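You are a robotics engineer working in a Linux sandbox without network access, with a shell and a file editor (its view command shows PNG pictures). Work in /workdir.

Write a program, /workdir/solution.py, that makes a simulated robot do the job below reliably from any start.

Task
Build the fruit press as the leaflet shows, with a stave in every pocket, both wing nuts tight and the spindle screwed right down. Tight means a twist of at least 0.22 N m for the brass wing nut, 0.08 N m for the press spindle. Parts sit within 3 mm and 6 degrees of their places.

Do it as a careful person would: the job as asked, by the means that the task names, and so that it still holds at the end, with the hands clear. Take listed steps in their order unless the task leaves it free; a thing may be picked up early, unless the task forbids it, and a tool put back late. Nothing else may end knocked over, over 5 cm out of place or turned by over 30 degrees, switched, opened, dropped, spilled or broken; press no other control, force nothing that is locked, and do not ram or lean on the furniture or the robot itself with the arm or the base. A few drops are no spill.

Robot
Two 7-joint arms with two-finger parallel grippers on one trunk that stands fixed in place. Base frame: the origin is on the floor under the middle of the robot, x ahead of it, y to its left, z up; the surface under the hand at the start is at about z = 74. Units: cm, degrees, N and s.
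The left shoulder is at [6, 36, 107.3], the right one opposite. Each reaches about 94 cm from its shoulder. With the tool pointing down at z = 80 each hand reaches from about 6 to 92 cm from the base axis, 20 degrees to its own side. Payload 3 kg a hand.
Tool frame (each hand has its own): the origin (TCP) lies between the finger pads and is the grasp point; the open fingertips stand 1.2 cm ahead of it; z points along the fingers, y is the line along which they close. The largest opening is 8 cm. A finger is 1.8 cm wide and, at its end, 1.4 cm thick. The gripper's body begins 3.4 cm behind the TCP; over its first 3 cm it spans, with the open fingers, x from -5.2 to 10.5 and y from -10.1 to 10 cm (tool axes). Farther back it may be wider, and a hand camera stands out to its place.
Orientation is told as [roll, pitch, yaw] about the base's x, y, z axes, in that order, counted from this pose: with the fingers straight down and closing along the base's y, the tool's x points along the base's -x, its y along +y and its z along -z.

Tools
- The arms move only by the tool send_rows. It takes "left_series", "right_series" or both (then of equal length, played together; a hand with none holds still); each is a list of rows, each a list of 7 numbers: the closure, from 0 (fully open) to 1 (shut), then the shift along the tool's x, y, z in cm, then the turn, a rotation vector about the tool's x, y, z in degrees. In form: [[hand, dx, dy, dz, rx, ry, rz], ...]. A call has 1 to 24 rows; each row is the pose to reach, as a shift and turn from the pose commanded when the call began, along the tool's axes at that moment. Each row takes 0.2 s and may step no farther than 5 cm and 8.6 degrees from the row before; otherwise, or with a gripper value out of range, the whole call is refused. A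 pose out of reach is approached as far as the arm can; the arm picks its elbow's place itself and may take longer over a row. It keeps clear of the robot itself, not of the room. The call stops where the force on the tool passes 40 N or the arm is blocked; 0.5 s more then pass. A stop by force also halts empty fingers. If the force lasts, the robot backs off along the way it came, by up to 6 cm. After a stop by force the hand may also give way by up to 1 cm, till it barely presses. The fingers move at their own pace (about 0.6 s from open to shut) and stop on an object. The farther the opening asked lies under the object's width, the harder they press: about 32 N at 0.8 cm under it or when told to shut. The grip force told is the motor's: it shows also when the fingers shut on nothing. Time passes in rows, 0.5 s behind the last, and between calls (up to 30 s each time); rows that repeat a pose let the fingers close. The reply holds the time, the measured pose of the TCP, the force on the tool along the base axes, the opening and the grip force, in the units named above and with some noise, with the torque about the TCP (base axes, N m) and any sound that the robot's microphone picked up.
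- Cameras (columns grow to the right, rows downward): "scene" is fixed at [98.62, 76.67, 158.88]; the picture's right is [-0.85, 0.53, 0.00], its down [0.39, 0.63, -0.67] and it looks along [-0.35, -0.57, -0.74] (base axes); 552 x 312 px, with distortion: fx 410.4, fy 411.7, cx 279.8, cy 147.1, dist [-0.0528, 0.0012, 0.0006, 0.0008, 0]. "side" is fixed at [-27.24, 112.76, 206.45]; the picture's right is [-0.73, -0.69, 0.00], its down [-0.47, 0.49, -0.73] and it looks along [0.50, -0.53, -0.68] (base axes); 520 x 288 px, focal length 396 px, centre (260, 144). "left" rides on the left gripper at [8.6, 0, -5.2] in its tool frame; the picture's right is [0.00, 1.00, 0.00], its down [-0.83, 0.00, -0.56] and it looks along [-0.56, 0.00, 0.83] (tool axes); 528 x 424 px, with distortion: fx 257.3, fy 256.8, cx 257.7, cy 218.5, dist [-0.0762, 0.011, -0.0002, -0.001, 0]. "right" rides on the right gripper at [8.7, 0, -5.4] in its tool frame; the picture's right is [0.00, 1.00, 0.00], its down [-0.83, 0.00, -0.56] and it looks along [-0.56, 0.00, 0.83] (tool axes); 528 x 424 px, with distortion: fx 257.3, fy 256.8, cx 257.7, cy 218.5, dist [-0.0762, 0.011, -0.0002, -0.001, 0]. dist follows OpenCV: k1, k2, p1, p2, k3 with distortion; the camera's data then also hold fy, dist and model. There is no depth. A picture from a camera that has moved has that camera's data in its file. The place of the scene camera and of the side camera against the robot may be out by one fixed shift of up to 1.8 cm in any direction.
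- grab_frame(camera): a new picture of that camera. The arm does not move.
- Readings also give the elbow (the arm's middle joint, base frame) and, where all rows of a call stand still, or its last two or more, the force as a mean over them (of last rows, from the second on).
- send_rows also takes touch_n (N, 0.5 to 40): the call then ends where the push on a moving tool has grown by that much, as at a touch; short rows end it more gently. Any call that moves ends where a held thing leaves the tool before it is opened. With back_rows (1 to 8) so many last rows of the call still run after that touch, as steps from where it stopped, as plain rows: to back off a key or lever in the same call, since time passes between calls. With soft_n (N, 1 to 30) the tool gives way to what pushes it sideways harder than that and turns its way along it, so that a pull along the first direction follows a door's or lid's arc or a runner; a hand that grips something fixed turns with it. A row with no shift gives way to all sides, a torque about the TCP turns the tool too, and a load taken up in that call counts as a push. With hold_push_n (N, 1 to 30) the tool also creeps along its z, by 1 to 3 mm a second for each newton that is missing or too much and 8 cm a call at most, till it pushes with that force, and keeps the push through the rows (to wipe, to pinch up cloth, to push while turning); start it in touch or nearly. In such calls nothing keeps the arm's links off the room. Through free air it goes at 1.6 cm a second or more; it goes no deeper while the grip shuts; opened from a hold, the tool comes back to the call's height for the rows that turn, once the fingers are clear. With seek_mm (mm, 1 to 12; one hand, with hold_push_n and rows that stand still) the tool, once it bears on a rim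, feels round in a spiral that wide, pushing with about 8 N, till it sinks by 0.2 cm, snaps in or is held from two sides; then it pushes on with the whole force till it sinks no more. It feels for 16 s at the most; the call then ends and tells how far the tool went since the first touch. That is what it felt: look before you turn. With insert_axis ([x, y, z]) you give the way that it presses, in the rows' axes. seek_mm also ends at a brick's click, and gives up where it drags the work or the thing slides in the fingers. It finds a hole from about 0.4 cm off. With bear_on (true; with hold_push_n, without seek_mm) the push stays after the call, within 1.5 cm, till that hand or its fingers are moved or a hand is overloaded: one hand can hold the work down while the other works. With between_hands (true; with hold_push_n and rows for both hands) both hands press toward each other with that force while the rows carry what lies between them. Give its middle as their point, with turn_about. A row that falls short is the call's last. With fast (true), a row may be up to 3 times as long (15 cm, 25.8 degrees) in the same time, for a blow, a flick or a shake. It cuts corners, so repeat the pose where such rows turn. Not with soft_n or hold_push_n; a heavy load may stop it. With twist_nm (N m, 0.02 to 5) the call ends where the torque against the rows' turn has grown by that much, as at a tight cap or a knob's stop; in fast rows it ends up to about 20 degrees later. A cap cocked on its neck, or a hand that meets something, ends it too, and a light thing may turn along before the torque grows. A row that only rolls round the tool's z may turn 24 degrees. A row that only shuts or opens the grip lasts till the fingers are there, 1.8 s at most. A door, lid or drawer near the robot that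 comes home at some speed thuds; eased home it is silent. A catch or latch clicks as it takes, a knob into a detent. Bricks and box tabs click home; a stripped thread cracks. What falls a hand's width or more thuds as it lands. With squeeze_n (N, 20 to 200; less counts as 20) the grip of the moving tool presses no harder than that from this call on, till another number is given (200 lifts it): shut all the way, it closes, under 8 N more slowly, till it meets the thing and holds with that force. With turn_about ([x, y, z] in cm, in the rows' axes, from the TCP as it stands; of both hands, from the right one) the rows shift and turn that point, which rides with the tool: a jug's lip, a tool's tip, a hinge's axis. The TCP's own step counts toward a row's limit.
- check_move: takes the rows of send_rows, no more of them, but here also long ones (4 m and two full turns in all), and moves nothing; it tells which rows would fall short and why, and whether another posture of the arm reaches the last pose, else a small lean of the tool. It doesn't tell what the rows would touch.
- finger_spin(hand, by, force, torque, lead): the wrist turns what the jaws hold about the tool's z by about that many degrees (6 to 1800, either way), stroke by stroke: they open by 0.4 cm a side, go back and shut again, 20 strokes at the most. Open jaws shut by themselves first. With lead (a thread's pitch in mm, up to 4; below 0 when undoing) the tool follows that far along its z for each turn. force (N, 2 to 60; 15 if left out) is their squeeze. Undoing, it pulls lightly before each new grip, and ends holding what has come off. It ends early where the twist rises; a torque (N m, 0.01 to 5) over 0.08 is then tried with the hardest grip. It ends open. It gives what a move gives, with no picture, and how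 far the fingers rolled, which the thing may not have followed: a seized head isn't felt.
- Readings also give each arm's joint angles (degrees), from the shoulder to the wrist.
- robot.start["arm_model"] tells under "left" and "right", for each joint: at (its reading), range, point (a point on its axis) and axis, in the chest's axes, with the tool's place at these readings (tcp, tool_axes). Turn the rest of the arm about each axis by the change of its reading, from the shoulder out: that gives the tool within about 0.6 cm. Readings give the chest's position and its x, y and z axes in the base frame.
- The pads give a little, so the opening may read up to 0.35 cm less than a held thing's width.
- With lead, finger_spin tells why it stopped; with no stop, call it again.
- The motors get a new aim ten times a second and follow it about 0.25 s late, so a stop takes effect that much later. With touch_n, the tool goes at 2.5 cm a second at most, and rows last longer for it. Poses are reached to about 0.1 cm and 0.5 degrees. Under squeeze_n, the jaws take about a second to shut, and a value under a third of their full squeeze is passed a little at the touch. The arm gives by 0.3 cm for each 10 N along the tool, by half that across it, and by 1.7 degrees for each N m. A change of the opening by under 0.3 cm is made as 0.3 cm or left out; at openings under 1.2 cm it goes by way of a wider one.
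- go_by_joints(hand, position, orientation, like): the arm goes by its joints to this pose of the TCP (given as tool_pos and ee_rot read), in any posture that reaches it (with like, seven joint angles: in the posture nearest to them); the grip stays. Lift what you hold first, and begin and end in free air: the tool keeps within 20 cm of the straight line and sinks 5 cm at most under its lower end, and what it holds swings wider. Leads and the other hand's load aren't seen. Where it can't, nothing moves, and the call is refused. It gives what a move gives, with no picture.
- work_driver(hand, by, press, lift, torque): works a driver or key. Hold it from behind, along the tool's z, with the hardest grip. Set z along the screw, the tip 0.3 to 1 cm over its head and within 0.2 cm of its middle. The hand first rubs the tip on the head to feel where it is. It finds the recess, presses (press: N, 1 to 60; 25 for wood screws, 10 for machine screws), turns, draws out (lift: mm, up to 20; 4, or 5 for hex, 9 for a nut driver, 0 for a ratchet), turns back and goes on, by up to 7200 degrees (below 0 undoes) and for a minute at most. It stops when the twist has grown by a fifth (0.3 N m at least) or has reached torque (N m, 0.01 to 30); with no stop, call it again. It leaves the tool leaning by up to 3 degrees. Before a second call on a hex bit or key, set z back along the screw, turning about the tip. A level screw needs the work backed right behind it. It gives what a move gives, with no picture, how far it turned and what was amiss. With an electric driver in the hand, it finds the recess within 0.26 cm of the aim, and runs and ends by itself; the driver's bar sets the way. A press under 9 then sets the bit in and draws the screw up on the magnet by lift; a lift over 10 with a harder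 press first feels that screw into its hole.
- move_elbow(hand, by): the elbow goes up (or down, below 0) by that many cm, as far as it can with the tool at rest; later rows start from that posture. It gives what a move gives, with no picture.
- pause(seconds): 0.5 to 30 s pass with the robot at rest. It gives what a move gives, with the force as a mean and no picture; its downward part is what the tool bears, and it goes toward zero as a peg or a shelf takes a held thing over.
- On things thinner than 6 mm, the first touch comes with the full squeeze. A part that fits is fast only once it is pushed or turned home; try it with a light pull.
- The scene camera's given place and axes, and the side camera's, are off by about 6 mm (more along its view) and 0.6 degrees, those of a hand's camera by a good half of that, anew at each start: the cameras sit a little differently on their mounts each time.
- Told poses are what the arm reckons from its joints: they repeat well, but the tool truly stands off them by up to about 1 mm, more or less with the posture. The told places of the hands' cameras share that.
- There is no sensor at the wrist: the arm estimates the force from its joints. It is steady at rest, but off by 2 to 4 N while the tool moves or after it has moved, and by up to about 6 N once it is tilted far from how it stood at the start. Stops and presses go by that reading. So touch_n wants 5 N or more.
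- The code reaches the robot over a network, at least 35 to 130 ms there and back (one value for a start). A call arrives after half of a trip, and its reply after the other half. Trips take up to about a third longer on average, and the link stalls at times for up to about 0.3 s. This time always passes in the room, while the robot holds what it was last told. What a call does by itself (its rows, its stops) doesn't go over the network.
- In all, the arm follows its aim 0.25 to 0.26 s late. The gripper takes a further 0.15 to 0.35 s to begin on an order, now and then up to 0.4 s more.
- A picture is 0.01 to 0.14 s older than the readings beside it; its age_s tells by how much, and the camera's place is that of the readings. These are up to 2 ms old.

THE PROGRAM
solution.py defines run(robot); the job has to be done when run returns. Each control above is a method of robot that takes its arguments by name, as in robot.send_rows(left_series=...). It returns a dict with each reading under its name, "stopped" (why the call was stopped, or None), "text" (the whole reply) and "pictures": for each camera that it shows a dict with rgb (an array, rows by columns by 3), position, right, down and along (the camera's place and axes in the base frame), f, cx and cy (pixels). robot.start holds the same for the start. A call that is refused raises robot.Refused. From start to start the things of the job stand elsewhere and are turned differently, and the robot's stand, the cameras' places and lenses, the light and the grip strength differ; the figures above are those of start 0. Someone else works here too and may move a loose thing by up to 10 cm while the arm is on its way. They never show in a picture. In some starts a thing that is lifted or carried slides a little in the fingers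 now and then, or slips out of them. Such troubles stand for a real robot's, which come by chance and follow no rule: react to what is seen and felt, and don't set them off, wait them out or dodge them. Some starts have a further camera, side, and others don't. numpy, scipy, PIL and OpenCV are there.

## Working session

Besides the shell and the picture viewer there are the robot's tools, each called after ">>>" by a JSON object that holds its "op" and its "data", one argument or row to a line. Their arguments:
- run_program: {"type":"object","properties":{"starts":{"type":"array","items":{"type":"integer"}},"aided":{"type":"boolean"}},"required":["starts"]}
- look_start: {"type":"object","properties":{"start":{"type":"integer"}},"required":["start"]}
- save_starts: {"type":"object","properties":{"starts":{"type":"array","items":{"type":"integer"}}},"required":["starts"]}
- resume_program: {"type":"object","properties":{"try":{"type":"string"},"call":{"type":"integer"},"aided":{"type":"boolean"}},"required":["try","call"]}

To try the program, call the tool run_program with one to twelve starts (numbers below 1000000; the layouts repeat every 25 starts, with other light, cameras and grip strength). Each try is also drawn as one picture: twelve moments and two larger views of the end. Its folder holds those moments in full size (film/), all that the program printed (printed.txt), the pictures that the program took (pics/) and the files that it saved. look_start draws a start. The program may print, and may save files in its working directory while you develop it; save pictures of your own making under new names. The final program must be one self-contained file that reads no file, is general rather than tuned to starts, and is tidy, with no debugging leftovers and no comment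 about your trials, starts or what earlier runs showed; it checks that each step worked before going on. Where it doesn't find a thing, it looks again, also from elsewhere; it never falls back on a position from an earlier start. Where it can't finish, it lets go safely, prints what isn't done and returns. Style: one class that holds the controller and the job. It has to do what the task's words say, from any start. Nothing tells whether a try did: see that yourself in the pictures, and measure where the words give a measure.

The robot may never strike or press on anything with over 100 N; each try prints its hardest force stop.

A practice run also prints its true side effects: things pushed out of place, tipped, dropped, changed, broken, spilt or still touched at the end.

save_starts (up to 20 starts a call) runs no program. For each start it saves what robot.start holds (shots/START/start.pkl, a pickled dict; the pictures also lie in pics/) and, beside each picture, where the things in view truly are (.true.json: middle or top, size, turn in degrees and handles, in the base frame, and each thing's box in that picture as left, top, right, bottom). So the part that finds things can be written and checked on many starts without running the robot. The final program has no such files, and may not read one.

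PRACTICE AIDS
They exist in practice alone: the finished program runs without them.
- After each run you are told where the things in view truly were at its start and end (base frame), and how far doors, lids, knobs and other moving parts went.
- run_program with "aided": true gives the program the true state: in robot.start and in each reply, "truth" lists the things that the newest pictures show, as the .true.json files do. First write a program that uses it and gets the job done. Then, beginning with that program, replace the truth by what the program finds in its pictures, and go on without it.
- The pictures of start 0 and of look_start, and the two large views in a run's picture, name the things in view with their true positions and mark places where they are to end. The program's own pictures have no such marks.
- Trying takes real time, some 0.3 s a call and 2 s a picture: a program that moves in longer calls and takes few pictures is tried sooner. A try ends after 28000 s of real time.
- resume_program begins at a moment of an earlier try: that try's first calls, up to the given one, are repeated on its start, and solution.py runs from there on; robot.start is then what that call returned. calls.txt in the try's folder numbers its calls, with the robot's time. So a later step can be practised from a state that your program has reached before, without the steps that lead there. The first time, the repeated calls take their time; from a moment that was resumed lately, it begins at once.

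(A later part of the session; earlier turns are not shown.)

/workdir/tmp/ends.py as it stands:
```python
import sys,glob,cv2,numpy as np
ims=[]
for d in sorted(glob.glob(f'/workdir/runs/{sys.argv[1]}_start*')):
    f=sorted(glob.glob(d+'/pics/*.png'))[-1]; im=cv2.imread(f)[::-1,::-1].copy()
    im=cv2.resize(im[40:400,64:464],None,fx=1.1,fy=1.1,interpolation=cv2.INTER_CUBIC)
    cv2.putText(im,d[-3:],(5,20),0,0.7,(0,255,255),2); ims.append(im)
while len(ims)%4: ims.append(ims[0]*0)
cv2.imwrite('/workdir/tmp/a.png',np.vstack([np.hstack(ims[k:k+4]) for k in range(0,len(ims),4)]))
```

View /workdir/tmp/a.png

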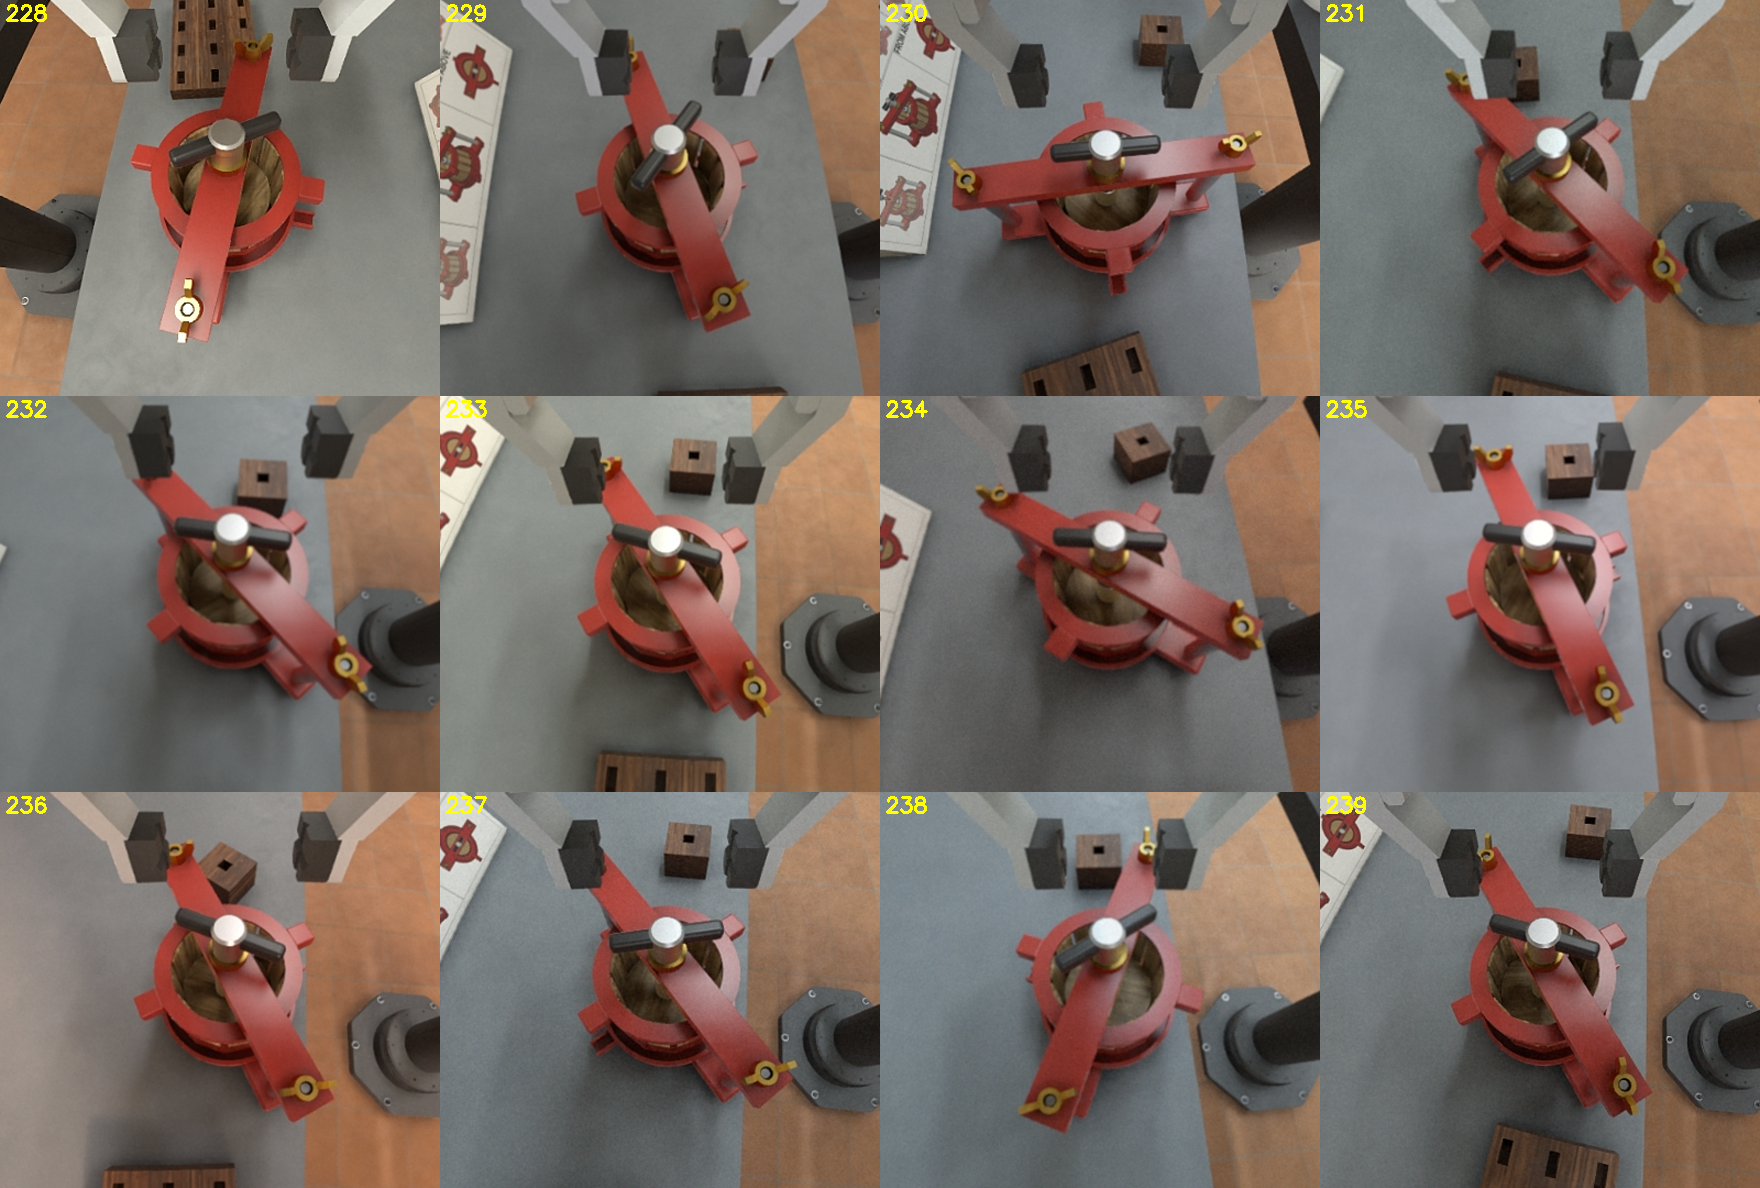

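View /workdir/runs/074_start231/film.png

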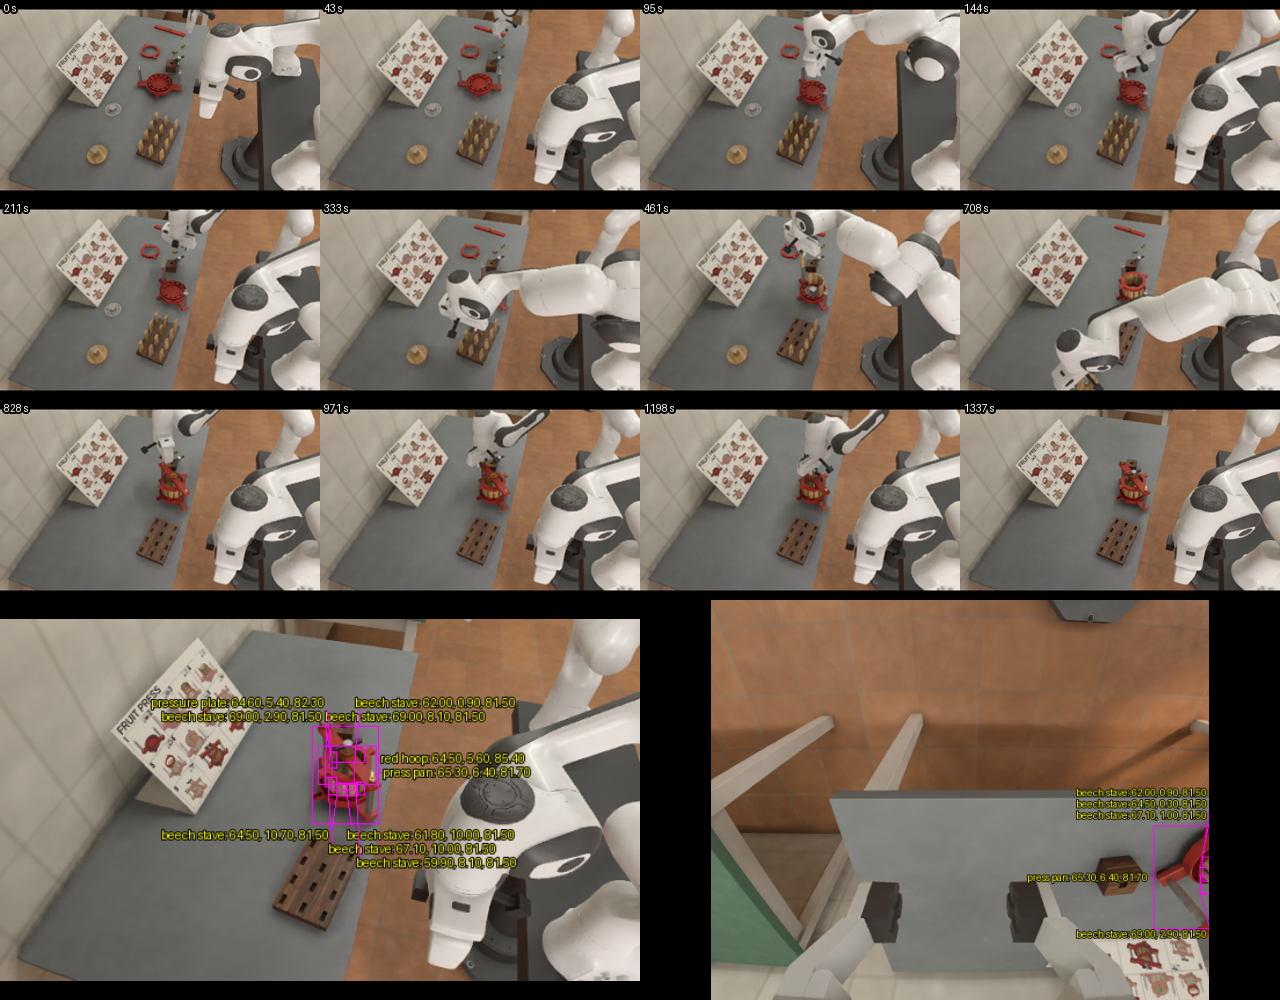

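>>> {"op": "run_program", "data": {
  "starts": [240,241,242,243,244,245,246,247,248,249,250,251]
}}

```text
start 240: the program ran to its end; ended at 1373 s after 850 calls; force stops 0; side effects: none; picture: runs/075_start240/film.png
truly, at the start (base frame, cm): press pan middle [67.3, 8.0, 81.7], turned -19.0 degrees; drain plate middle [81.1, 27.9, 75.3], turned 109.0 degrees; beech stave middle [55.2, 43.4, 79.0], turned -80.0 degrees; beech stave middle [56.2, 38.1, 79.0], turned -80.0 degrees; beech stave middle [57.1, 32.8, 79.0], turned -80.0 degrees; beech stave middle [58.1, 27.5, 79.0], turned -80.0 degrees; beech stave middle [60.1, 44.3, 79.0], turned -80.0 degrees; beech stave middle [61.1, 39.0, 79.0], turned -80.0 degrees; beech stave middle [62.1, 33.7, 79.0], turned -80.0 degrees; beech stave middle [63.0, 28.3, 79.0], turned -80.0 degrees; beech stave middle [65.1, 45.2, 79.0], turned -80.0 degrees; beech stave middle [66.0, 39.9, 79.0], turned -80.0 degrees; beech stave middle [67.0, 34.5, 79.0], turned -80.0 degrees; beech stave middle [67.9, 29.2, 79.0], turned -80.0 degrees; red hoop middle [82.6, -26.5, 74.8], turned 100.0 degrees; pressure plate middle [82.3, 43.4, 76.7], turned -51.0 degrees
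truly, at the end (base frame, cm): press pan middle [62.6, 6.4, 81.7], turned -40.0 degrees; drain plate middle [63.3, 7.3, 78.3], turned 82.0 degrees; beech stave middle [66.4, 3.1, 81.5], turned -145.0 degrees; beech stave middle [63.8, 2.1, 81.5], turned 5.0 degrees; beech stave middle [61.1, 2.6, 81.5], turned -25.0 degrees; beech stave middle [59.1, 4.3, 81.5], turned -55.0 degrees; beech stave middle [58.1, 6.9, 81.5], turned -85.0 degrees; beech stave middle [58.6, 9.6, 81.5], turned -115.0 degrees; beech stave middle [60.3, 11.6, 81.5], turned -145.0 degrees; beech stave middle [62.9, 12.5, 81.5], turned 5.0 degrees; beech stave middle [65.6, 12.1, 81.5], turned -25.0 degrees; beech stave middle [67.6, 10.4, 81.5], turned -55.0 degrees; beech stave middle [68.5, 7.8, 81.5], turned -85.0 degrees; beech stave middle [68.1, 5.1, 81.5], turned -115.0 degrees; red hoop middle [63.4, 7.5, 85.4], turned 141.0 degrees; pressure plate middle [63.3, 7.4, 82.3], turned -92.0 degrees
Trouble: the drain slipped out of the fingers.
Trouble: the drain slipped out of the fingers.
The drain is in place.
The stave 1 is in place.
The stave 2 is in place.
The stave 3 is in place.
The stave 4 is in place.
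The stave 5 is in place.
The stave 6 is in place.
The stave 7 is in place.
The stave 8 is in place.
The stave 9 is in place.
The stave 10 is in place.
The stave 11 is in place.
The stave 12 is in place.
The hoop is in place.
The plate is in place.
The beam is in place.
The first nut holds a twist of 1.15 N m.
The first nut is in place.
The second nut holds a twist of 0.76 N m.
The second nut is in place.
The spindle holds a twist of 0.57 N m.
The spindle is in place.
The press is built.

start 241: the program ran to its end; ended at 1223 s after 755 calls; force stops 0; side effects: none; picture: runs/075_start241/film.png
truly, at the start (base frame, cm): press pan middle [63.9, -3.7, 81.7], turned 122.0 degrees; drain plate middle [85.9, 3.7, 75.3], turned -42.0 degrees; beech stave middle [62.4, 35.1, 79.0], turned -89.0 degrees; beech stave middle [62.5, 29.7, 79.0], turned -89.0 degrees; beech stave middle [62.6, 24.3, 79.0], turned -89.0 degrees; beech stave middle [62.7, 18.9, 79.0], turned -89.0 degrees; beech stave middle [67.4, 35.2, 79.0], turned -89.0 degrees; beech stave middle [67.5, 29.8, 79.0], turned -89.0 degrees; beech stave middle [67.6, 24.4, 79.0], turned -89.0 degrees; beech stave middle [67.7, 19.0, 79.0], turned -89.0 degrees; beech stave middle [72.4, 35.3, 79.0], turned -89.0 degrees; beech stave middle [72.5, 29.9, 79.0], turned -89.0 degrees; beech stave middle [72.6, 24.5, 79.0], turned -89.0 degrees; beech stave middle [72.7, 19.1, 79.0], turned -89.0 degrees; red hoop middle [79.5, -32.9, 74.8], turned -79.0 degrees; pressure plate middle [85.2, 28.1, 76.7], turned 49.0 degrees
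truly, at the end (base frame, cm): press pan middle [63.9, -3.8, 81.7], turned 122.0 degrees; drain plate middle [62.9, -4.4, 78.3], turned 65.0 degrees; beech stave middle [61.3, 0.6, 81.5], turned -163.0 degrees; beech stave middle [64.1, 0.7, 81.5], turned -13.0 degrees; beech stave middle [66.5, -0.6, 81.5], turned -43.0 degrees; beech stave middle [67.9, -2.9, 81.5], turned -73.0 degrees; beech stave middle [68.0, -5.6, 81.5], turned -103.0 degrees; beech stave middle [66.8, -8.0, 81.5], turned -133.0 degrees; beech stave middle [64.4, -9.5, 81.5], turned -163.0 degrees; beech stave middle [61.7, -9.5, 81.5], turned -13.0 degrees; beech stave middle [59.3, -8.3, 81.5], turned -43.0 degrees; beech stave middle [57.8, -6.0, 81.5], turned -73.0 degrees; beech stave middle [57.8, -3.2, 81.5], turned -103.0 degrees; beech stave middle [59.0, -0.9, 81.5], turned -133.0 degrees; red hoop middle [62.9, -4.4, 85.4], turned 122.0 degrees; pressure plate middle [62.9, -4.4, 82.3], turned 7.0 degrees
The drain is in place.
The stave 1 is in place.
The stave 2 is in place.
The stave 3 is in place.
The stave 4 is in place.
The stave 5 is in place.
The stave 6 is in place.
The stave 7 is in place.
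The stave 8 is in place.
The stave 9 is in place.
The stave 10 is in place.
The stave 11 is in place.
The stave 12 is in place.
The hoop is in place.
The plate is in place.
The beam is in place.
The first nut holds a twist of 0.88 N m.
The first nut is in place.
The second nut holds a twist of 0.90 N m.
The second nut is in place.
The spindle holds a twist of 1.55 N m.
The spindle is in place.
The press is built.

start 242: the program ran to its end; ended at 1399 s after 865 calls; force stops 0; side effects: none; picture: runs/075_start242/film.png
truly, at the start (base frame, cm): press pan middle [74.6, 12.9, 81.7], turned 172.0 degrees; drain plate middle [83.5, 32.5, 75.3], turned 130.0 degrees; beech stave middle [54.6, 49.1, 79.0], turned -95.0 degrees; beech stave middle [54.2, 43.7, 79.0], turned -95.0 degrees; beech stave middle [53.8, 38.3, 79.0], turned -95.0 degrees; beech stave middle [53.3, 32.9, 79.0], turned -95.0 degrees; beech stave middle [59.6, 48.7, 79.0], turned -95.0 degrees; beech stave middle [59.2, 43.3, 79.0], turned -95.0 degrees; beech stave middle [58.8, 37.9, 79.0], turned -95.0 degrees; beech stave middle [58.3, 32.5, 79.0], turned -95.0 degrees; beech stave middle [64.6, 48.3, 79.0], turned -95.0 degrees; beech stave middle [64.2, 42.9, 79.0], turned -95.0 degrees; beech stave middle [63.7, 37.5, 79.0], turned -95.0 degrees; beech stave middle [63.3, 32.1, 79.0], turned -95.0 degrees; red hoop middle [74.9, -14.6, 74.8], turned -53.0 degrees; pressure plate middle [80.9, 46.4, 76.7], turned -76.0 degrees
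truly, at the end (base frame, cm): press pan middle [61.7, 14.4, 81.7], turned 132.0 degrees; drain plate middle [60.9, 13.6, 78.3], turned 97.0 degrees; beech stave middle [58.4, 18.3, 81.5], turned -153.0 degrees; beech stave middle [61.1, 18.9, 81.5], turned -3.0 degrees; beech stave middle [63.7, 18.0, 81.5], turned -33.0 degrees; beech stave middle [65.5, 16.0, 81.5], turned -63.0 degrees; beech stave middle [66.1, 13.3, 81.5], turned -92.0 degrees; beech stave middle [65.3, 10.8, 81.5], turned -123.0 degrees; beech stave middle [63.2, 8.9, 81.5], turned -153.0 degrees; beech stave middle [58.1, 9.2, 81.5], turned -33.0 degrees; beech stave middle [56.2, 11.3, 81.5], turned -63.0 degrees; beech stave middle [55.6, 13.9, 81.5], turned -93.0 degrees; red hoop middle [61.0, 13.7, 85.4], turned 133.0 degrees; pressure plate middle [60.8, 13.7, 82.3], turned -124.0 degrees; press crossbar middle [60.9, 13.6, 88.4], turned 132.0 degrees; brass wing nut middle [53.5, 21.8, 89.6], turned -39.0 degrees
The drain is in place.
The stave 1 is in place.
The stave 2 is in place.
The stave 3 is in place.
The stave 4 is in place.
The stave 5 is in place.
The stave 6 is in place.
The stave 7 is in place.
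The stave 8 is in place.
The stave 9 is in place.
The stave 10 is in place.
The stave 11 is in place.
The stave 12 is in place.
The hoop is in place.
The plate is in place.
The beam is in place.
The first nut holds a twist of 0.86 N m.
The first nut is in place.
The second nut holds a twist of 0.80 N m.
The second nut is in place.
The spindle holds a twist of 0.45 N m.
The spindle is in place.
The press is built.

start 243: the program ran to its end; ended at 1376 s after 820 calls; force stops 0; side effects: none; picture: runs/075_start243/film.png
truly, at the start (base frame, cm): press pan middle [68.0, -4.0, 81.7], turned 67.0 degrees; drain plate middle [83.8, 18.5, 75.3], turned 91.0 degrees; beech stave middle [59.5, 37.6, 79.0], turned -84.0 degrees; beech stave middle [60.0, 32.2, 79.0], turned -84.0 degrees; beech stave middle [60.6, 26.8, 79.0], turned -84.0 degrees; beech stave middle [61.1, 21.5, 79.0], turned -84.0 degrees; beech stave middle [64.4, 38.1, 79.0], turned -84.0 degrees; beech stave middle [65.0, 32.7, 79.0], turned -84.0 degrees; beech stave middle [65.6, 27.3, 79.0], turned -84.0 degrees; beech stave middle [66.1, 22.0, 79.0], turned -84.0 degrees; beech stave middle [69.4, 38.6, 79.0], turned -84.0 degrees; beech stave middle [70.0, 33.2, 79.0], turned -84.0 degrees; beech stave middle [70.5, 27.9, 79.0], turned -84.0 degrees; beech stave middle [71.1, 22.5, 79.0], turned -84.0 degrees; red hoop middle [84.7, -30.1, 74.8], turned -172.0 degrees; pressure plate middle [88.4, 36.0, 76.7], turned -3.0 degrees
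truly, at the end (base frame, cm): press pan middle [64.3, -2.8, 81.7], turned 79.0 degrees; drain plate middle [63.2, -2.6, 78.3], turned 65.0 degrees; beech stave middle [65.4, 2.1, 81.5], turned -26.0 degrees; beech stave middle [67.5, 0.4, 81.5], turned -56.0 degrees; beech stave middle [68.3, -2.3, 81.5], turned -86.0 degrees; beech stave middle [67.8, -4.9, 81.5], turned -116.0 degrees; beech stave middle [66.1, -6.9, 81.5], turned -146.0 degrees; beech stave middle [63.5, -7.8, 81.5], turned 4.0 degrees; beech stave middle [60.8, -7.3, 81.5], turned -26.0 degrees; beech stave middle [58.8, -5.5, 81.5], turned -56.0 degrees; beech stave middle [57.9, -2.9, 81.5], turned -86.0 degrees; beech stave middle [58.4, -0.3, 81.5], turned -116.0 degrees; beech stave middle [60.2, 1.7, 81.5], turned -146.0 degrees; beech stave middle [62.7, 2.6, 81.5], turned 4.0 degrees; red hoop middle [63.2, -2.5, 85.4], turned -100.0 degrees; pressure plate middle [63.2, -2.6, 82.3], turned -27.0 degrees
The drain is in place.
The stave 1 is in place.
The stave 2 is in place.
The stave 3 is in place.
The stave 4 is in place.
The stave 5 is in place.
The stave 6 is in place.
The stave 7 is in place.
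The stave 8 is in place.
The stave 9 is in place.
The stave 10 is in place.
The stave 11 is in place.
The stave 12 is in place.
The hoop is in place.
Trouble: the fingers missed the plate.
The plate is in place.
The beam is in place.
The first nut holds a twist of 0.78 N m.
The first nut is in place.
The second nut holds a twist of 0.75 N m.
The second nut is in place.
The spindle holds a twist of 1.16 N m.
The spindle is in place.
The press is built.

start 244: the program ran to its end; ended at 1356 s after 802 calls; force stops 0; side effects: none; picture: runs/075_start244/film.png
truly, at the start (base frame, cm): press pan middle [77.2, 8.5, 81.7], turned 1.0 degrees; drain plate middle [79.1, 26.4, 75.3], turned 113.0 degrees; beech stave middle [55.1, 40.0, 79.0], turned -94.0 degrees; beech stave middle [54.7, 34.7, 79.0], turned -94.0 degrees; beech stave middle [54.3, 29.3, 79.0], turned -94.0 degrees; beech stave middle [53.9, 23.9, 79.0], turned -94.0 degrees; beech stave middle [60.0, 39.7, 79.0], turned -94.0 degrees; beech stave middle [59.7, 34.3, 79.0], turned -94.0 degrees; beech stave middle [59.3, 28.9, 79.0], turned -94.0 degrees; beech stave middle [58.9, 23.5, 79.0], turned -94.0 degrees; beech stave middle [65.0, 39.3, 79.0], turned -94.0 degrees; beech stave middle [64.6, 33.9, 79.0], turned -94.0 degrees; beech stave middle [64.3, 28.6, 79.0], turned -94.0 degrees; beech stave middle [63.9, 23.2, 79.0], turned -94.0 degrees; red hoop middle [90.8, -29.4, 74.8], turned 92.0 degrees; pressure plate middle [74.1, 45.1, 76.7], turned 99.0 degrees
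truly, at the end (base frame, cm): press pan middle [62.6, 4.7, 81.7], turned -36.0 degrees; beech stave middle [66.6, 1.6, 81.5], turned -141.0 degrees; beech stave middle [64.1, 0.5, 81.5], turned 9.0 degrees; beech stave middle [61.4, 0.8, 81.5], turned -21.0 degrees; beech stave middle [59.2, 2.3, 81.5], turned -51.0 degrees; beech stave middle [58.1, 4.8, 81.5], turned -81.0 degrees; beech stave middle [58.3, 7.5, 81.5], turned -111.0 degrees; beech stave middle [59.9, 9.7, 81.5], turned -141.0 degrees; beech stave middle [62.4, 10.8, 81.5], turned 9.0 degrees; beech stave middle [65.1, 10.5, 81.5], turned -21.0 degrees; beech stave middle [67.3, 9.0, 81.5], turned -51.0 degrees; beech stave middle [68.4, 6.5, 81.5], turned -81.0 degrees; beech stave middle [68.2, 3.8, 81.5], turned -111.0 degrees; red hoop middle [63.3, 5.7, 85.4], turned 145.0 degrees; pressure plate middle [63.2, 5.7, 82.3], turned 48.0 degrees; press crossbar middle [63.3, 5.7, 88.4], turned 145.0 degrees
The drain is in place.
The stave 1 is in place.
The stave 2 is in place.
The stave 3 is in place.
The stave 4 is in place.
The stave 5 is in place.
The stave 6 is in place.
The stave 7 is in place.
The stave 8 is in place.
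The stave 9 is in place.
The stave 10 is in place.
The stave 11 is in place.
The stave 12 is in place.
The hoop is in place.
The plate is in place.
The beam is in place.
The first nut holds a twist of 0.86 N m.
The first nut is in place.
The second nut holds a twist of 0.79 N m.
The second nut is in place.
The spindle holds a twist of 1.63 N m.
The spindle is in place.
The press is built.

start 245: the program ran to its end; ended at 1438 s after 877 calls; force stops 0; side effects: none; picture: runs/075_start245/film.png
truly, at the start (base frame, cm): press pan middle [68.8, 6.8, 81.7], turned 63.0 degrees; drain plate middle [90.0, 14.8, 75.3], turned 16.0 degrees; beech stave middle [59.8, 44.6, 79.0], turned -90.0 degrees; beech stave middle [59.8, 39.2, 79.0], turned -90.0 degrees; beech stave middle [59.8, 33.8, 79.0], turned -90.0 degrees; beech stave middle [59.7, 28.4, 79.0], turned -90.0 degrees; beech stave middle [64.8, 44.6, 79.0], turned -90.0 degrees; beech stave middle [64.8, 39.2, 79.0], turned -90.0 degrees; beech stave middle [64.8, 33.8, 79.0], turned -90.0 degrees; beech stave middle [64.7, 28.4, 79.0], turned -90.0 degrees; beech stave middle [69.8, 44.6, 79.0], turned -90.0 degrees; beech stave middle [69.8, 39.2, 79.0], turned -90.0 degrees; beech stave middle [69.8, 33.8, 79.0], turned -90.0 degrees; beech stave middle [69.7, 28.4, 79.0], turned -90.0 degrees; red hoop middle [83.3, -19.8, 74.8], turned -109.0 degrees; pressure plate middle [92.0, 30.5, 76.7], turned -50.0 degrees
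truly, at the end (base frame, cm): press pan middle [64.7, 6.7, 81.7], turned 117.0 degrees; beech stave middle [62.6, 11.2, 81.5], turned 12.0 degrees; beech stave middle [65.2, 11.1, 81.5], turned -18.0 degrees; beech stave middle [67.5, 9.6, 81.5], turned -48.0 degrees; beech stave middle [68.8, 7.2, 81.5], turned -78.0 degrees; beech stave middle [68.7, 4.5, 81.5], turned -108.0 degrees; beech stave middle [67.2, 2.2, 81.5], turned -138.0 degrees; beech stave middle [64.8, 1.0, 81.5], turned 12.0 degrees; beech stave middle [62.0, 1.1, 81.5], turned -18.0 degrees; beech stave middle [59.8, 2.6, 81.5], turned -48.0 degrees; beech stave middle [58.6, 5.0, 81.5], turned -78.0 degrees; beech stave middle [58.7, 7.7, 81.5], turned -108.0 degrees; beech stave middle [60.1, 10.0, 81.5], turned -138.0 degrees; red hoop middle [63.7, 6.2, 85.4], turned -63.0 degrees; pressure plate middle [63.6, 6.2, 82.3], turned -9.0 degrees; press crossbar middle [63.7, 6.1, 88.4], turned 117.0 degrees
The drain is in place.
The stave 1 is in place.
The stave 2 is in place.
The stave 3 is in place.
The stave 4 is in place.
The stave 5 is in place.
The stave 6 is in place.
The stave 7 is in place.
The stave 8 is in place.
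The stave 9 is in place.
The stave 10 is in place.
The stave 11 is in place.
The stave 12 is in place.
The hoop is in place.
The plate is in place.
The beam is in place.
The first nut holds a twist of 0.83 N m.
The first nut is in place.
The second nut holds a twist of 0.76 N m.
The second nut is in place.
Trouble: the spindle is not where it was seen.
The spindle holds a twist of 0.50 N m.
The spindle is in place.
The press is built.

start 246: the program ran to its end; ended at 1379 s after 864 calls; force stops 0; side effects: none; picture: runs/075_start246/film.png
truly, at the start (base frame, cm): press pan middle [76.1, -4.4, 81.7], turned -127.0 degrees; drain plate middle [79.0, 21.5, 75.3], turned -173.0 degrees; beech stave middle [58.2, 33.6, 79.0], turned -83.0 degrees; beech stave middle [58.9, 28.3, 79.0], turned -83.0 degrees; beech stave middle [59.5, 22.9, 79.0], turned -83.0 degrees; beech stave middle [60.2, 17.5, 79.0], turned -83.0 degrees; beech stave middle [63.2, 34.2, 79.0], turned -83.0 degrees; beech stave middle [63.9, 28.9, 79.0], turned -83.0 degrees; beech stave middle [64.5, 23.5, 79.0], turned -83.0 degrees; beech stave middle [65.2, 18.1, 79.0], turned -83.0 degrees; beech stave middle [68.2, 34.8, 79.0], turned -83.0 degrees; beech stave middle [68.8, 29.5, 79.0], turned -83.0 degrees; beech stave middle [69.5, 24.1, 79.0], turned -83.0 degrees; beech stave middle [70.1, 18.7, 79.0], turned -83.0 degrees; red hoop middle [84.2, -33.7, 74.8], turned -109.0 degrees; pressure plate middle [81.9, 32.7, 76.7], turned 91.0 degrees
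truly, at the end (base frame, cm): press pan middle [62.4, -3.3, 81.7], turned -98.0 degrees; drain plate middle [63.7, -3.5, 78.3], turned -91.0 degrees; beech stave middle [61.5, -8.3, 81.5], turned -23.0 degrees; beech stave middle [59.4, -6.6, 81.5], turned -53.0 degrees; beech stave middle [58.4, -4.1, 81.5], turned -83.0 degrees; beech stave middle [58.8, -1.4, 81.5], turned -113.0 degrees; beech stave middle [60.5, 0.7, 81.5], turned -143.0 degrees; beech stave middle [62.9, 1.7, 81.5], turned 7.0 degrees; beech stave middle [65.6, 1.3, 81.5], turned -23.0 degrees; beech stave middle [67.8, -0.3, 81.5], turned -53.0 degrees; beech stave middle [68.8, -2.9, 81.5], turned -83.0 degrees; beech stave middle [68.4, -5.5, 81.5], turned -113.0 degrees; beech stave middle [66.7, -7.7, 81.5], turned -143.0 degrees; beech stave middle [64.2, -8.7, 81.5], turned 7.0 degrees; red hoop middle [63.5, -3.5, 85.4], turned 82.0 degrees; pressure plate middle [63.6, -3.5, 82.3], turned 68.0 degrees
The drain is in place.
The stave 1 is in place.
The stave 2 is in place.
The stave 3 is in place.
The stave 4 is in place.
The stave 5 is in place.
The stave 6 is in place.
The stave 7 is in place.
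The stave 8 is in place.
The stave 9 is in place.
The stave 10 is in place.
The stave 11 is in place.
The stave 12 is in place.
The hoop is in place.
The plate is in place.
The beam is in place.
The first nut holds a twist of 1.50 N m.
The first nut is in place.
The second nut holds a twist of 0.68 N m.
The second nut is in place.
The spindle holds a twist of 0.52 N m.
The spindle is in place.
The press is built.

start 247: the program ran to its end; ended at 1338 s after 816 calls; force stops 0; side effects: none; picture: runs/075_start247/film.png
truly, at the start (base frame, cm): press pan middle [65.1, 16.5, 81.7], turned 5.0 degrees; drain plate middle [85.5, 21.5, 75.3], turned 15.0 degrees; beech stave middle [51.5, 52.9, 79.0], turned -90.0 degrees; beech stave middle [51.5, 47.5, 79.0], turned -90.0 degrees; beech stave middle [51.5, 42.1, 79.0], turned -90.0 degrees; beech stave middle [51.5, 36.7, 79.0], turned -90.0 degrees; beech stave middle [56.5, 52.9, 79.0], turned -90.0 degrees; beech stave middle [56.5, 47.5, 79.0], turned -90.0 degrees; beech stave middle [56.5, 42.1, 79.0], turned -90.0 degrees; beech stave middle [56.5, 36.7, 79.0], turned -90.0 degrees; beech stave middle [61.5, 52.9, 79.0], turned -90.0 degrees; beech stave middle [61.5, 47.5, 79.0], turned -90.0 degrees; beech stave middle [61.5, 42.1, 79.0], turned -90.0 degrees; beech stave middle [61.5, 36.7, 79.0], turned -90.0 degrees; red hoop middle [74.8, -12.9, 74.8], turned 169.0 degrees; pressure plate middle [82.0, 35.9, 76.7], turned 29.0 degrees
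truly, at the end (base frame, cm): press pan middle [57.9, 13.4, 81.7], turned -48.0 degrees; drain plate middle [58.8, 14.3, 78.3], turned -49.0 degrees; beech stave middle [61.2, 9.5, 81.5], turned -153.0 degrees; beech stave middle [58.5, 9.0, 81.5], turned -3.0 degrees; beech stave middle [55.9, 9.8, 81.5], turned -33.0 degrees; beech stave middle [54.1, 11.9, 81.5], turned -63.0 degrees; beech stave middle [53.5, 14.5, 81.5], turned -94.0 degrees; beech stave middle [54.4, 17.1, 81.5], turned -123.0 degrees; beech stave middle [56.4, 18.9, 81.5], turned -153.0 degrees; beech stave middle [59.1, 19.4, 81.5], turned -3.0 degrees; beech stave middle [61.7, 18.6, 81.5], turned -33.0 degrees; beech stave middle [63.5, 16.6, 81.5], turned -63.0 degrees; beech stave middle [64.0, 13.9, 81.5], turned -93.0 degrees; beech stave middle [63.2, 11.3, 81.5], turned -123.0 degrees; red hoop middle [58.8, 14.3, 85.4], turned -48.0 degrees; pressure plate middle [58.7, 14.2, 82.3], turned -4.0 degrees
The drain is in place.
The stave 1 is in place.
The stave 2 is in place.
The stave 3 is in place.
The stave 4 is in place.
The stave 5 is in place.
The stave 6 is in place.
The stave 7 is in place.
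The stave 8 is in place.
The stave 9 is in place.
The stave 10 is in place.
The stave 11 is in place.
The stave 12 is in place.
The hoop is in place.
The plate is in place.
The beam is in place.
The first nut holds a twist of 0.82 N m.
The first nut is in place.
The second nut holds a twist of 0.77 N m.
The second nut is in place.
The spindle holds a twist of 1.74 N m.
The spindle is in place.
The press is built.

start 248: the program ran to its end; ended at 1664 s after 1011 calls; force stops 0; side effects: none; picture: runs/075_start248/film.png
truly, at the start (base frame, cm): press pan middle [70.7, 3.3, 81.7], turned 115.0 degrees; drain plate middle [50.9, 7.4, 75.3], turned -99.0 degrees; beech stave middle [50.5, 43.1, 79.0], turned -76.0 degrees; beech stave middle [51.8, 37.9, 79.0], turned -76.0 degrees; beech stave middle [53.1, 32.7, 79.0], turned -76.0 degrees; beech stave middle [54.4, 27.4, 79.0], turned -76.0 degrees; beech stave middle [55.3, 44.4, 79.0], turned -76.0 degrees; beech stave middle [56.7, 39.1, 79.0], turned -76.0 degrees; beech stave middle [58.0, 33.9, 79.0], turned -76.0 degrees; beech stave middle [59.3, 28.6, 79.0], turned -76.0 degrees; beech stave middle [60.2, 45.6, 79.0], turned -76.0 degrees; beech stave middle [61.5, 40.3, 79.0], turned -76.0 degrees; beech stave middle [62.8, 35.1, 79.0], turned -76.0 degrees; beech stave middle [64.1, 29.9, 79.0], turned -76.0 degrees; red hoop middle [73.8, -27.3, 74.8], turned -58.0 degrees; pressure plate middle [80.9, 33.0, 76.7], turned 68.0 degrees
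truly, at the end (base frame, cm): press pan middle [66.3, 1.1, 81.7], turned 114.0 degrees; drain plate middle [65.2, 0.6, 78.3], turned -76.0 degrees; beech stave middle [69.3, 3.9, 81.5], turned -52.0 degrees; beech stave middle [70.4, 1.4, 81.5], turned -81.0 degrees; beech stave middle [70.1, -1.3, 81.5], turned -111.0 degrees; beech stave middle [68.4, -3.5, 81.5], turned -141.0 degrees; beech stave middle [66.0, -4.5, 81.5], turned 9.0 degrees; beech stave middle [63.2, -4.3, 81.5], turned -21.0 degrees; beech stave middle [61.1, -2.7, 81.5], turned -51.0 degrees; beech stave middle [60.0, -0.2, 81.5], turned -81.0 degrees; beech stave middle [60.3, 2.5, 81.5], turned -111.0 degrees; beech stave middle [64.4, 5.8, 81.5], turned 9.0 degrees; red hoop middle [65.1, 0.6, 85.4], turned -66.0 degrees; pressure plate middle [65.2, 0.6, 82.3], turned 16.0 degrees; press crossbar middle [65.2, 0.6, 88.4], turned 114.0 degrees; brass wing nut middle [60.8, 10.7, 89.6], turned -159.0 degrees
The drain is in place.
Trouble: the stave 1 slipped out of the fingers.
The stave 1 is in place.
The stave 2 is in place.
The stave 3 is in place.
The stave 4 is in place.
The stave 5 is in place.
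The stave 6 is in place.
The stave 7 is in place.
The stave 8 is in place.
The stave 9 is in place.
The stave 10 is in place.
The stave 11 is in place.
Trouble: the fingers missed the stave 12.
The stave 12 is in place.
The hoop is in place.
The plate is in place.
The beam is in place.
The first nut holds a twist of 0.74 N m.
The first nut is in place.
The second nut holds a twist of 0.78 N m.
The second nut is in place.
The spindle holds a twist of 1.71 N m.
The spindle is in place.
The press is built.

start 249: the program ran to its end; ended at 1590 s after 949 calls; force stops 0; side effects: none; picture: runs/075_start249/film.png
truly, at the start (base frame, cm): press pan middle [78.9, 5.6, 81.7], turned 119.0 degrees; drain plate middle [79.5, 34.1, 75.3], turned -22.0 degrees; beech stave middle [58.1, 43.0, 79.0], turned -83.0 degrees; beech stave middle [58.7, 37.6, 79.0], turned -83.0 degrees; beech stave middle [59.4, 32.3, 79.0], turned -83.0 degrees; beech stave middle [60.1, 26.9, 79.0], turned -83.0 degrees; beech stave middle [63.0, 43.6, 79.0], turned -83.0 degrees; beech stave middle [63.7, 38.2, 79.0], turned -83.0 degrees; beech stave middle [64.4, 32.9, 79.0], turned -83.0 degrees; beech stave middle [65.0, 27.5, 79.0], turned -83.0 degrees; beech stave middle [68.0, 44.2, 79.0], turned -83.0 degrees; beech stave middle [68.6, 38.9, 79.0], turned -83.0 degrees; beech stave middle [69.3, 33.5, 79.0], turned -83.0 degrees; beech stave middle [70.0, 28.1, 79.0], turned -83.0 degrees; red hoop middle [86.9, -20.7, 74.8], turned -87.0 degrees; pressure plate middle [83.0, 48.8, 76.7], turned 80.0 degrees
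truly, at the end (base frame, cm): press pan middle [66.6, 5.6, 81.7], turned 120.0 degrees; drain plate middle [65.6, 4.9, 78.3], turned -135.0 degrees; beech stave middle [64.2, 10.0, 81.5], turned 15.0 degrees; beech stave middle [67.0, 10.0, 81.5], turned -15.0 degrees; beech stave middle [69.3, 8.6, 81.5], turned -45.0 degrees; beech stave middle [70.6, 6.3, 81.5], turned -75.0 degrees; beech stave middle [70.6, 3.6, 81.5], turned -105.0 degrees; beech stave middle [69.3, 1.2, 81.5], turned -135.0 degrees; beech stave middle [66.9, -0.1, 81.5], turned -165.0 degrees; beech stave middle [64.2, -0.1, 81.5], turned -16.0 degrees; beech stave middle [61.9, 1.3, 81.5], turned -45.0 degrees; beech stave middle [60.5, 3.6, 81.5], turned -75.0 degrees; beech stave middle [60.5, 6.3, 81.5], turned -105.0 degrees; beech stave middle [61.9, 8.7, 81.5], turned -135.0 degrees; red hoop middle [65.6, 5.0, 85.4], turned -60.0 degrees; pressure plate middle [65.6, 5.0, 82.3], turned 20.0 degrees
Trouble: the drain slipped out of the fingers.
The drain is in place.
The stave 1 is in place.
The stave 2 is in place.
The stave 3 is in place.
The stave 4 is in place.
The stave 5 is in place.
The stave 6 is in place.
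The stave 7 is in place.
The stave 8 is in place.
The stave 9 is in place.
The stave 10 is in place.
The stave 11 is in place.
The stave 12 is in place.
The hoop is in place.
The plate is in place.
The beam is in place.
The first nut holds a twist of 0.77 N m.
The first nut is in place.
Trouble: the second nut slipped out of the fingers.
The second nut holds a twist of 0.70 N m.
The second nut is in place.
The spindle holds a twist of 0.57 N m.
The spindle is in place.
The press is built.

start 250: the program ran to its end; ended at 1404 s after 819 calls; force stops 0; side effects: none; picture: runs/075_start250/film.png
truly, at the start (base frame, cm): press pan middle [67.7, 14.6, 81.7], turned -173.0 degrees; drain plate middle [89.2, 35.7, 75.3], turned 173.0 degrees; beech stave middle [49.4, 49.0, 79.0], turned -86.0 degrees; beech stave middle [49.8, 43.6, 79.0], turned -86.0 degrees; beech stave middle [50.1, 38.2, 79.0], turned -86.0 degrees; beech stave middle [50.5, 32.8, 79.0], turned -86.0 degrees; beech stave middle [54.4, 49.3, 79.0], turned -86.0 degrees; beech stave middle [54.7, 43.9, 79.0], turned -86.0 degrees; beech stave middle [55.1, 38.5, 79.0], turned -86.0 degrees; beech stave middle [55.5, 33.1, 79.0], turned -86.0 degrees; beech stave middle [59.4, 49.6, 79.0], turned -86.0 degrees; beech stave middle [59.7, 44.3, 79.0], turned -86.0 degrees; beech stave middle [60.1, 38.9, 79.0], turned -86.0 degrees; beech stave middle [60.5, 33.5, 79.0], turned -86.0 degrees; red hoop middle [72.5, -11.7, 74.8], turned -95.0 degrees; pressure plate middle [71.2, 47.6, 76.7], turned -87.0 degrees
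truly, at the end (base frame, cm): press pan middle [57.9, 14.8, 81.7], turned 145.0 degrees; drain plate middle [57.2, 13.8, 78.3], turned -57.0 degrees; beech stave middle [53.8, 17.8, 81.5], turned -140.0 degrees; beech stave middle [56.3, 18.9, 81.5], turned 10.0 degrees; beech stave middle [59.0, 18.7, 81.5], turned -20.0 degrees; beech stave middle [61.2, 17.1, 81.5], turned -50.0 degrees; beech stave middle [62.4, 14.7, 81.5], turned -80.0 degrees; beech stave middle [62.1, 12.0, 81.5], turned -110.0 degrees; beech stave middle [60.6, 9.7, 81.5], turned -140.0 degrees; beech stave middle [58.1, 8.6, 81.5], turned 10.0 degrees; beech stave middle [55.4, 8.9, 81.5], turned -20.0 degrees; beech stave middle [53.2, 10.4, 81.5], turned -50.0 degrees; beech stave middle [52.0, 12.9, 81.5], turned -80.0 degrees; red hoop middle [57.1, 13.8, 85.4], turned -35.0 degrees; pressure plate middle [57.2, 13.7, 82.3], turned -152.0 degrees; press crossbar middle [57.3, 13.7, 88.4], turned 145.0 degrees
The drain is in place.
The stave 1 is in place.
The stave 2 is in place.
The stave 3 is in place.
The stave 4 is in place.
The stave 5 is in place.
The stave 6 is in place.
The stave 7 is in place.
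The stave 8 is in place.
The stave 9 is in place.
The stave 10 is in place.
The stave 11 is in place.
The stave 12 is in place.
The hoop is in place.
The plate is in place.
The beam is in place.
The first nut holds a twist of 0.86 N m.
The first nut is in place.
The second nut holds a twist of 0.73 N m.
The second nut is in place.
The spindle holds a twist of 0.57 N m.
The spindle is in place.
The press is built.

start 251: the program ran to its end; ended at 1452 s after 850 calls; force stops 0; side effects: none; picture: runs/075_start251/film.png
truly, at the start (base frame, cm): press pan middle [76.0, 16.2, 81.7], turned 172.0 degrees; drain plate middle [82.6, 38.7, 75.3], turned 58.0 degrees; beech stave middle [56.8, 51.6, 79.0], turned -84.0 degrees; beech stave middle [57.3, 46.2, 79.0], turned -84.0 degrees; beech stave middle [57.9, 40.8, 79.0], turned -84.0 degrees; beech stave middle [58.5, 35.5, 79.0], turned -84.0 degrees; beech stave middle [61.8, 52.1, 79.0], turned -84.0 degrees; beech stave middle [62.3, 46.7, 79.0], turned -84.0 degrees; beech stave middle [62.9, 41.3, 79.0], turned -84.0 degrees; beech stave middle [63.4, 36.0, 79.0], turned -84.0 degrees; beech stave middle [66.7, 52.6, 79.0], turned -84.0 degrees; beech stave middle [67.3, 47.2, 79.0], turned -84.0 degrees; beech stave middle [67.9, 41.9, 79.0], turned -84.0 degrees; beech stave middle [68.4, 36.5, 79.0], turned -84.0 degrees; red hoop middle [86.7, -17.6, 74.8], turned 12.0 degrees; pressure plate middle [77.6, 61.4, 76.7], turned -75.0 degrees
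truly, at the end (base frame, cm): press pan middle [66.9, 11.0, 81.7], turned 133.0 degrees; drain plate middle [66.0, 10.1, 78.3], turned 12.0 degrees; beech stave middle [63.5, 14.8, 81.5], turned -152.0 degrees; beech stave middle [66.2, 15.4, 81.5], turned -2.0 degrees; beech stave middle [68.7, 14.6, 81.5], turned -32.0 degrees; beech stave middle [70.6, 12.6, 81.5], turned -62.0 degrees; beech stave middle [71.2, 9.9, 81.5], turned -93.0 degrees; beech stave middle [70.4, 7.3, 81.5], turned -122.0 degrees; beech stave middle [68.4, 5.5, 81.5], turned -153.0 degrees; beech stave middle [65.8, 4.9, 81.5], turned -2.0 degrees; beech stave middle [63.2, 5.7, 81.5], turned -32.0 degrees; beech stave middle [61.3, 7.7, 81.5], turned -62.0 degrees; beech stave middle [60.7, 10.4, 81.5], turned -92.0 degrees; beech stave middle [61.5, 13.0, 81.5], turned -122.0 degrees; red hoop middle [66.0, 10.3, 85.4], turned 133.0 degrees; pressure plate middle [65.9, 10.2, 82.3], turned -123.0 degrees
The drain is in place.
The stave 1 is in place.
The stave 2 is in place.
The stave 3 is in place.
The stave 4 is in place.
The stave 5 is in place.
The stave 6 is in place.
The stave 7 is in place.
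The stave 8 is in place.
The stave 9 is in place.
The stave 10 is in place.
The stave 11 is in place.
The stave 12 is in place.
The hoop is in place.
The plate is in place.
The beam is in place.
The first nut holds a twist of 0.88 N m.
The first nut is in place.
The second nut holds a twist of 0.86 N m.
The second nut is in place.
The spindle holds a twist of 1.02 N m.
The spindle is in place.
The press is built.
```

```bash
cd /workdir && python3 tmp/ends.py 075
```

```text
(no output)
```

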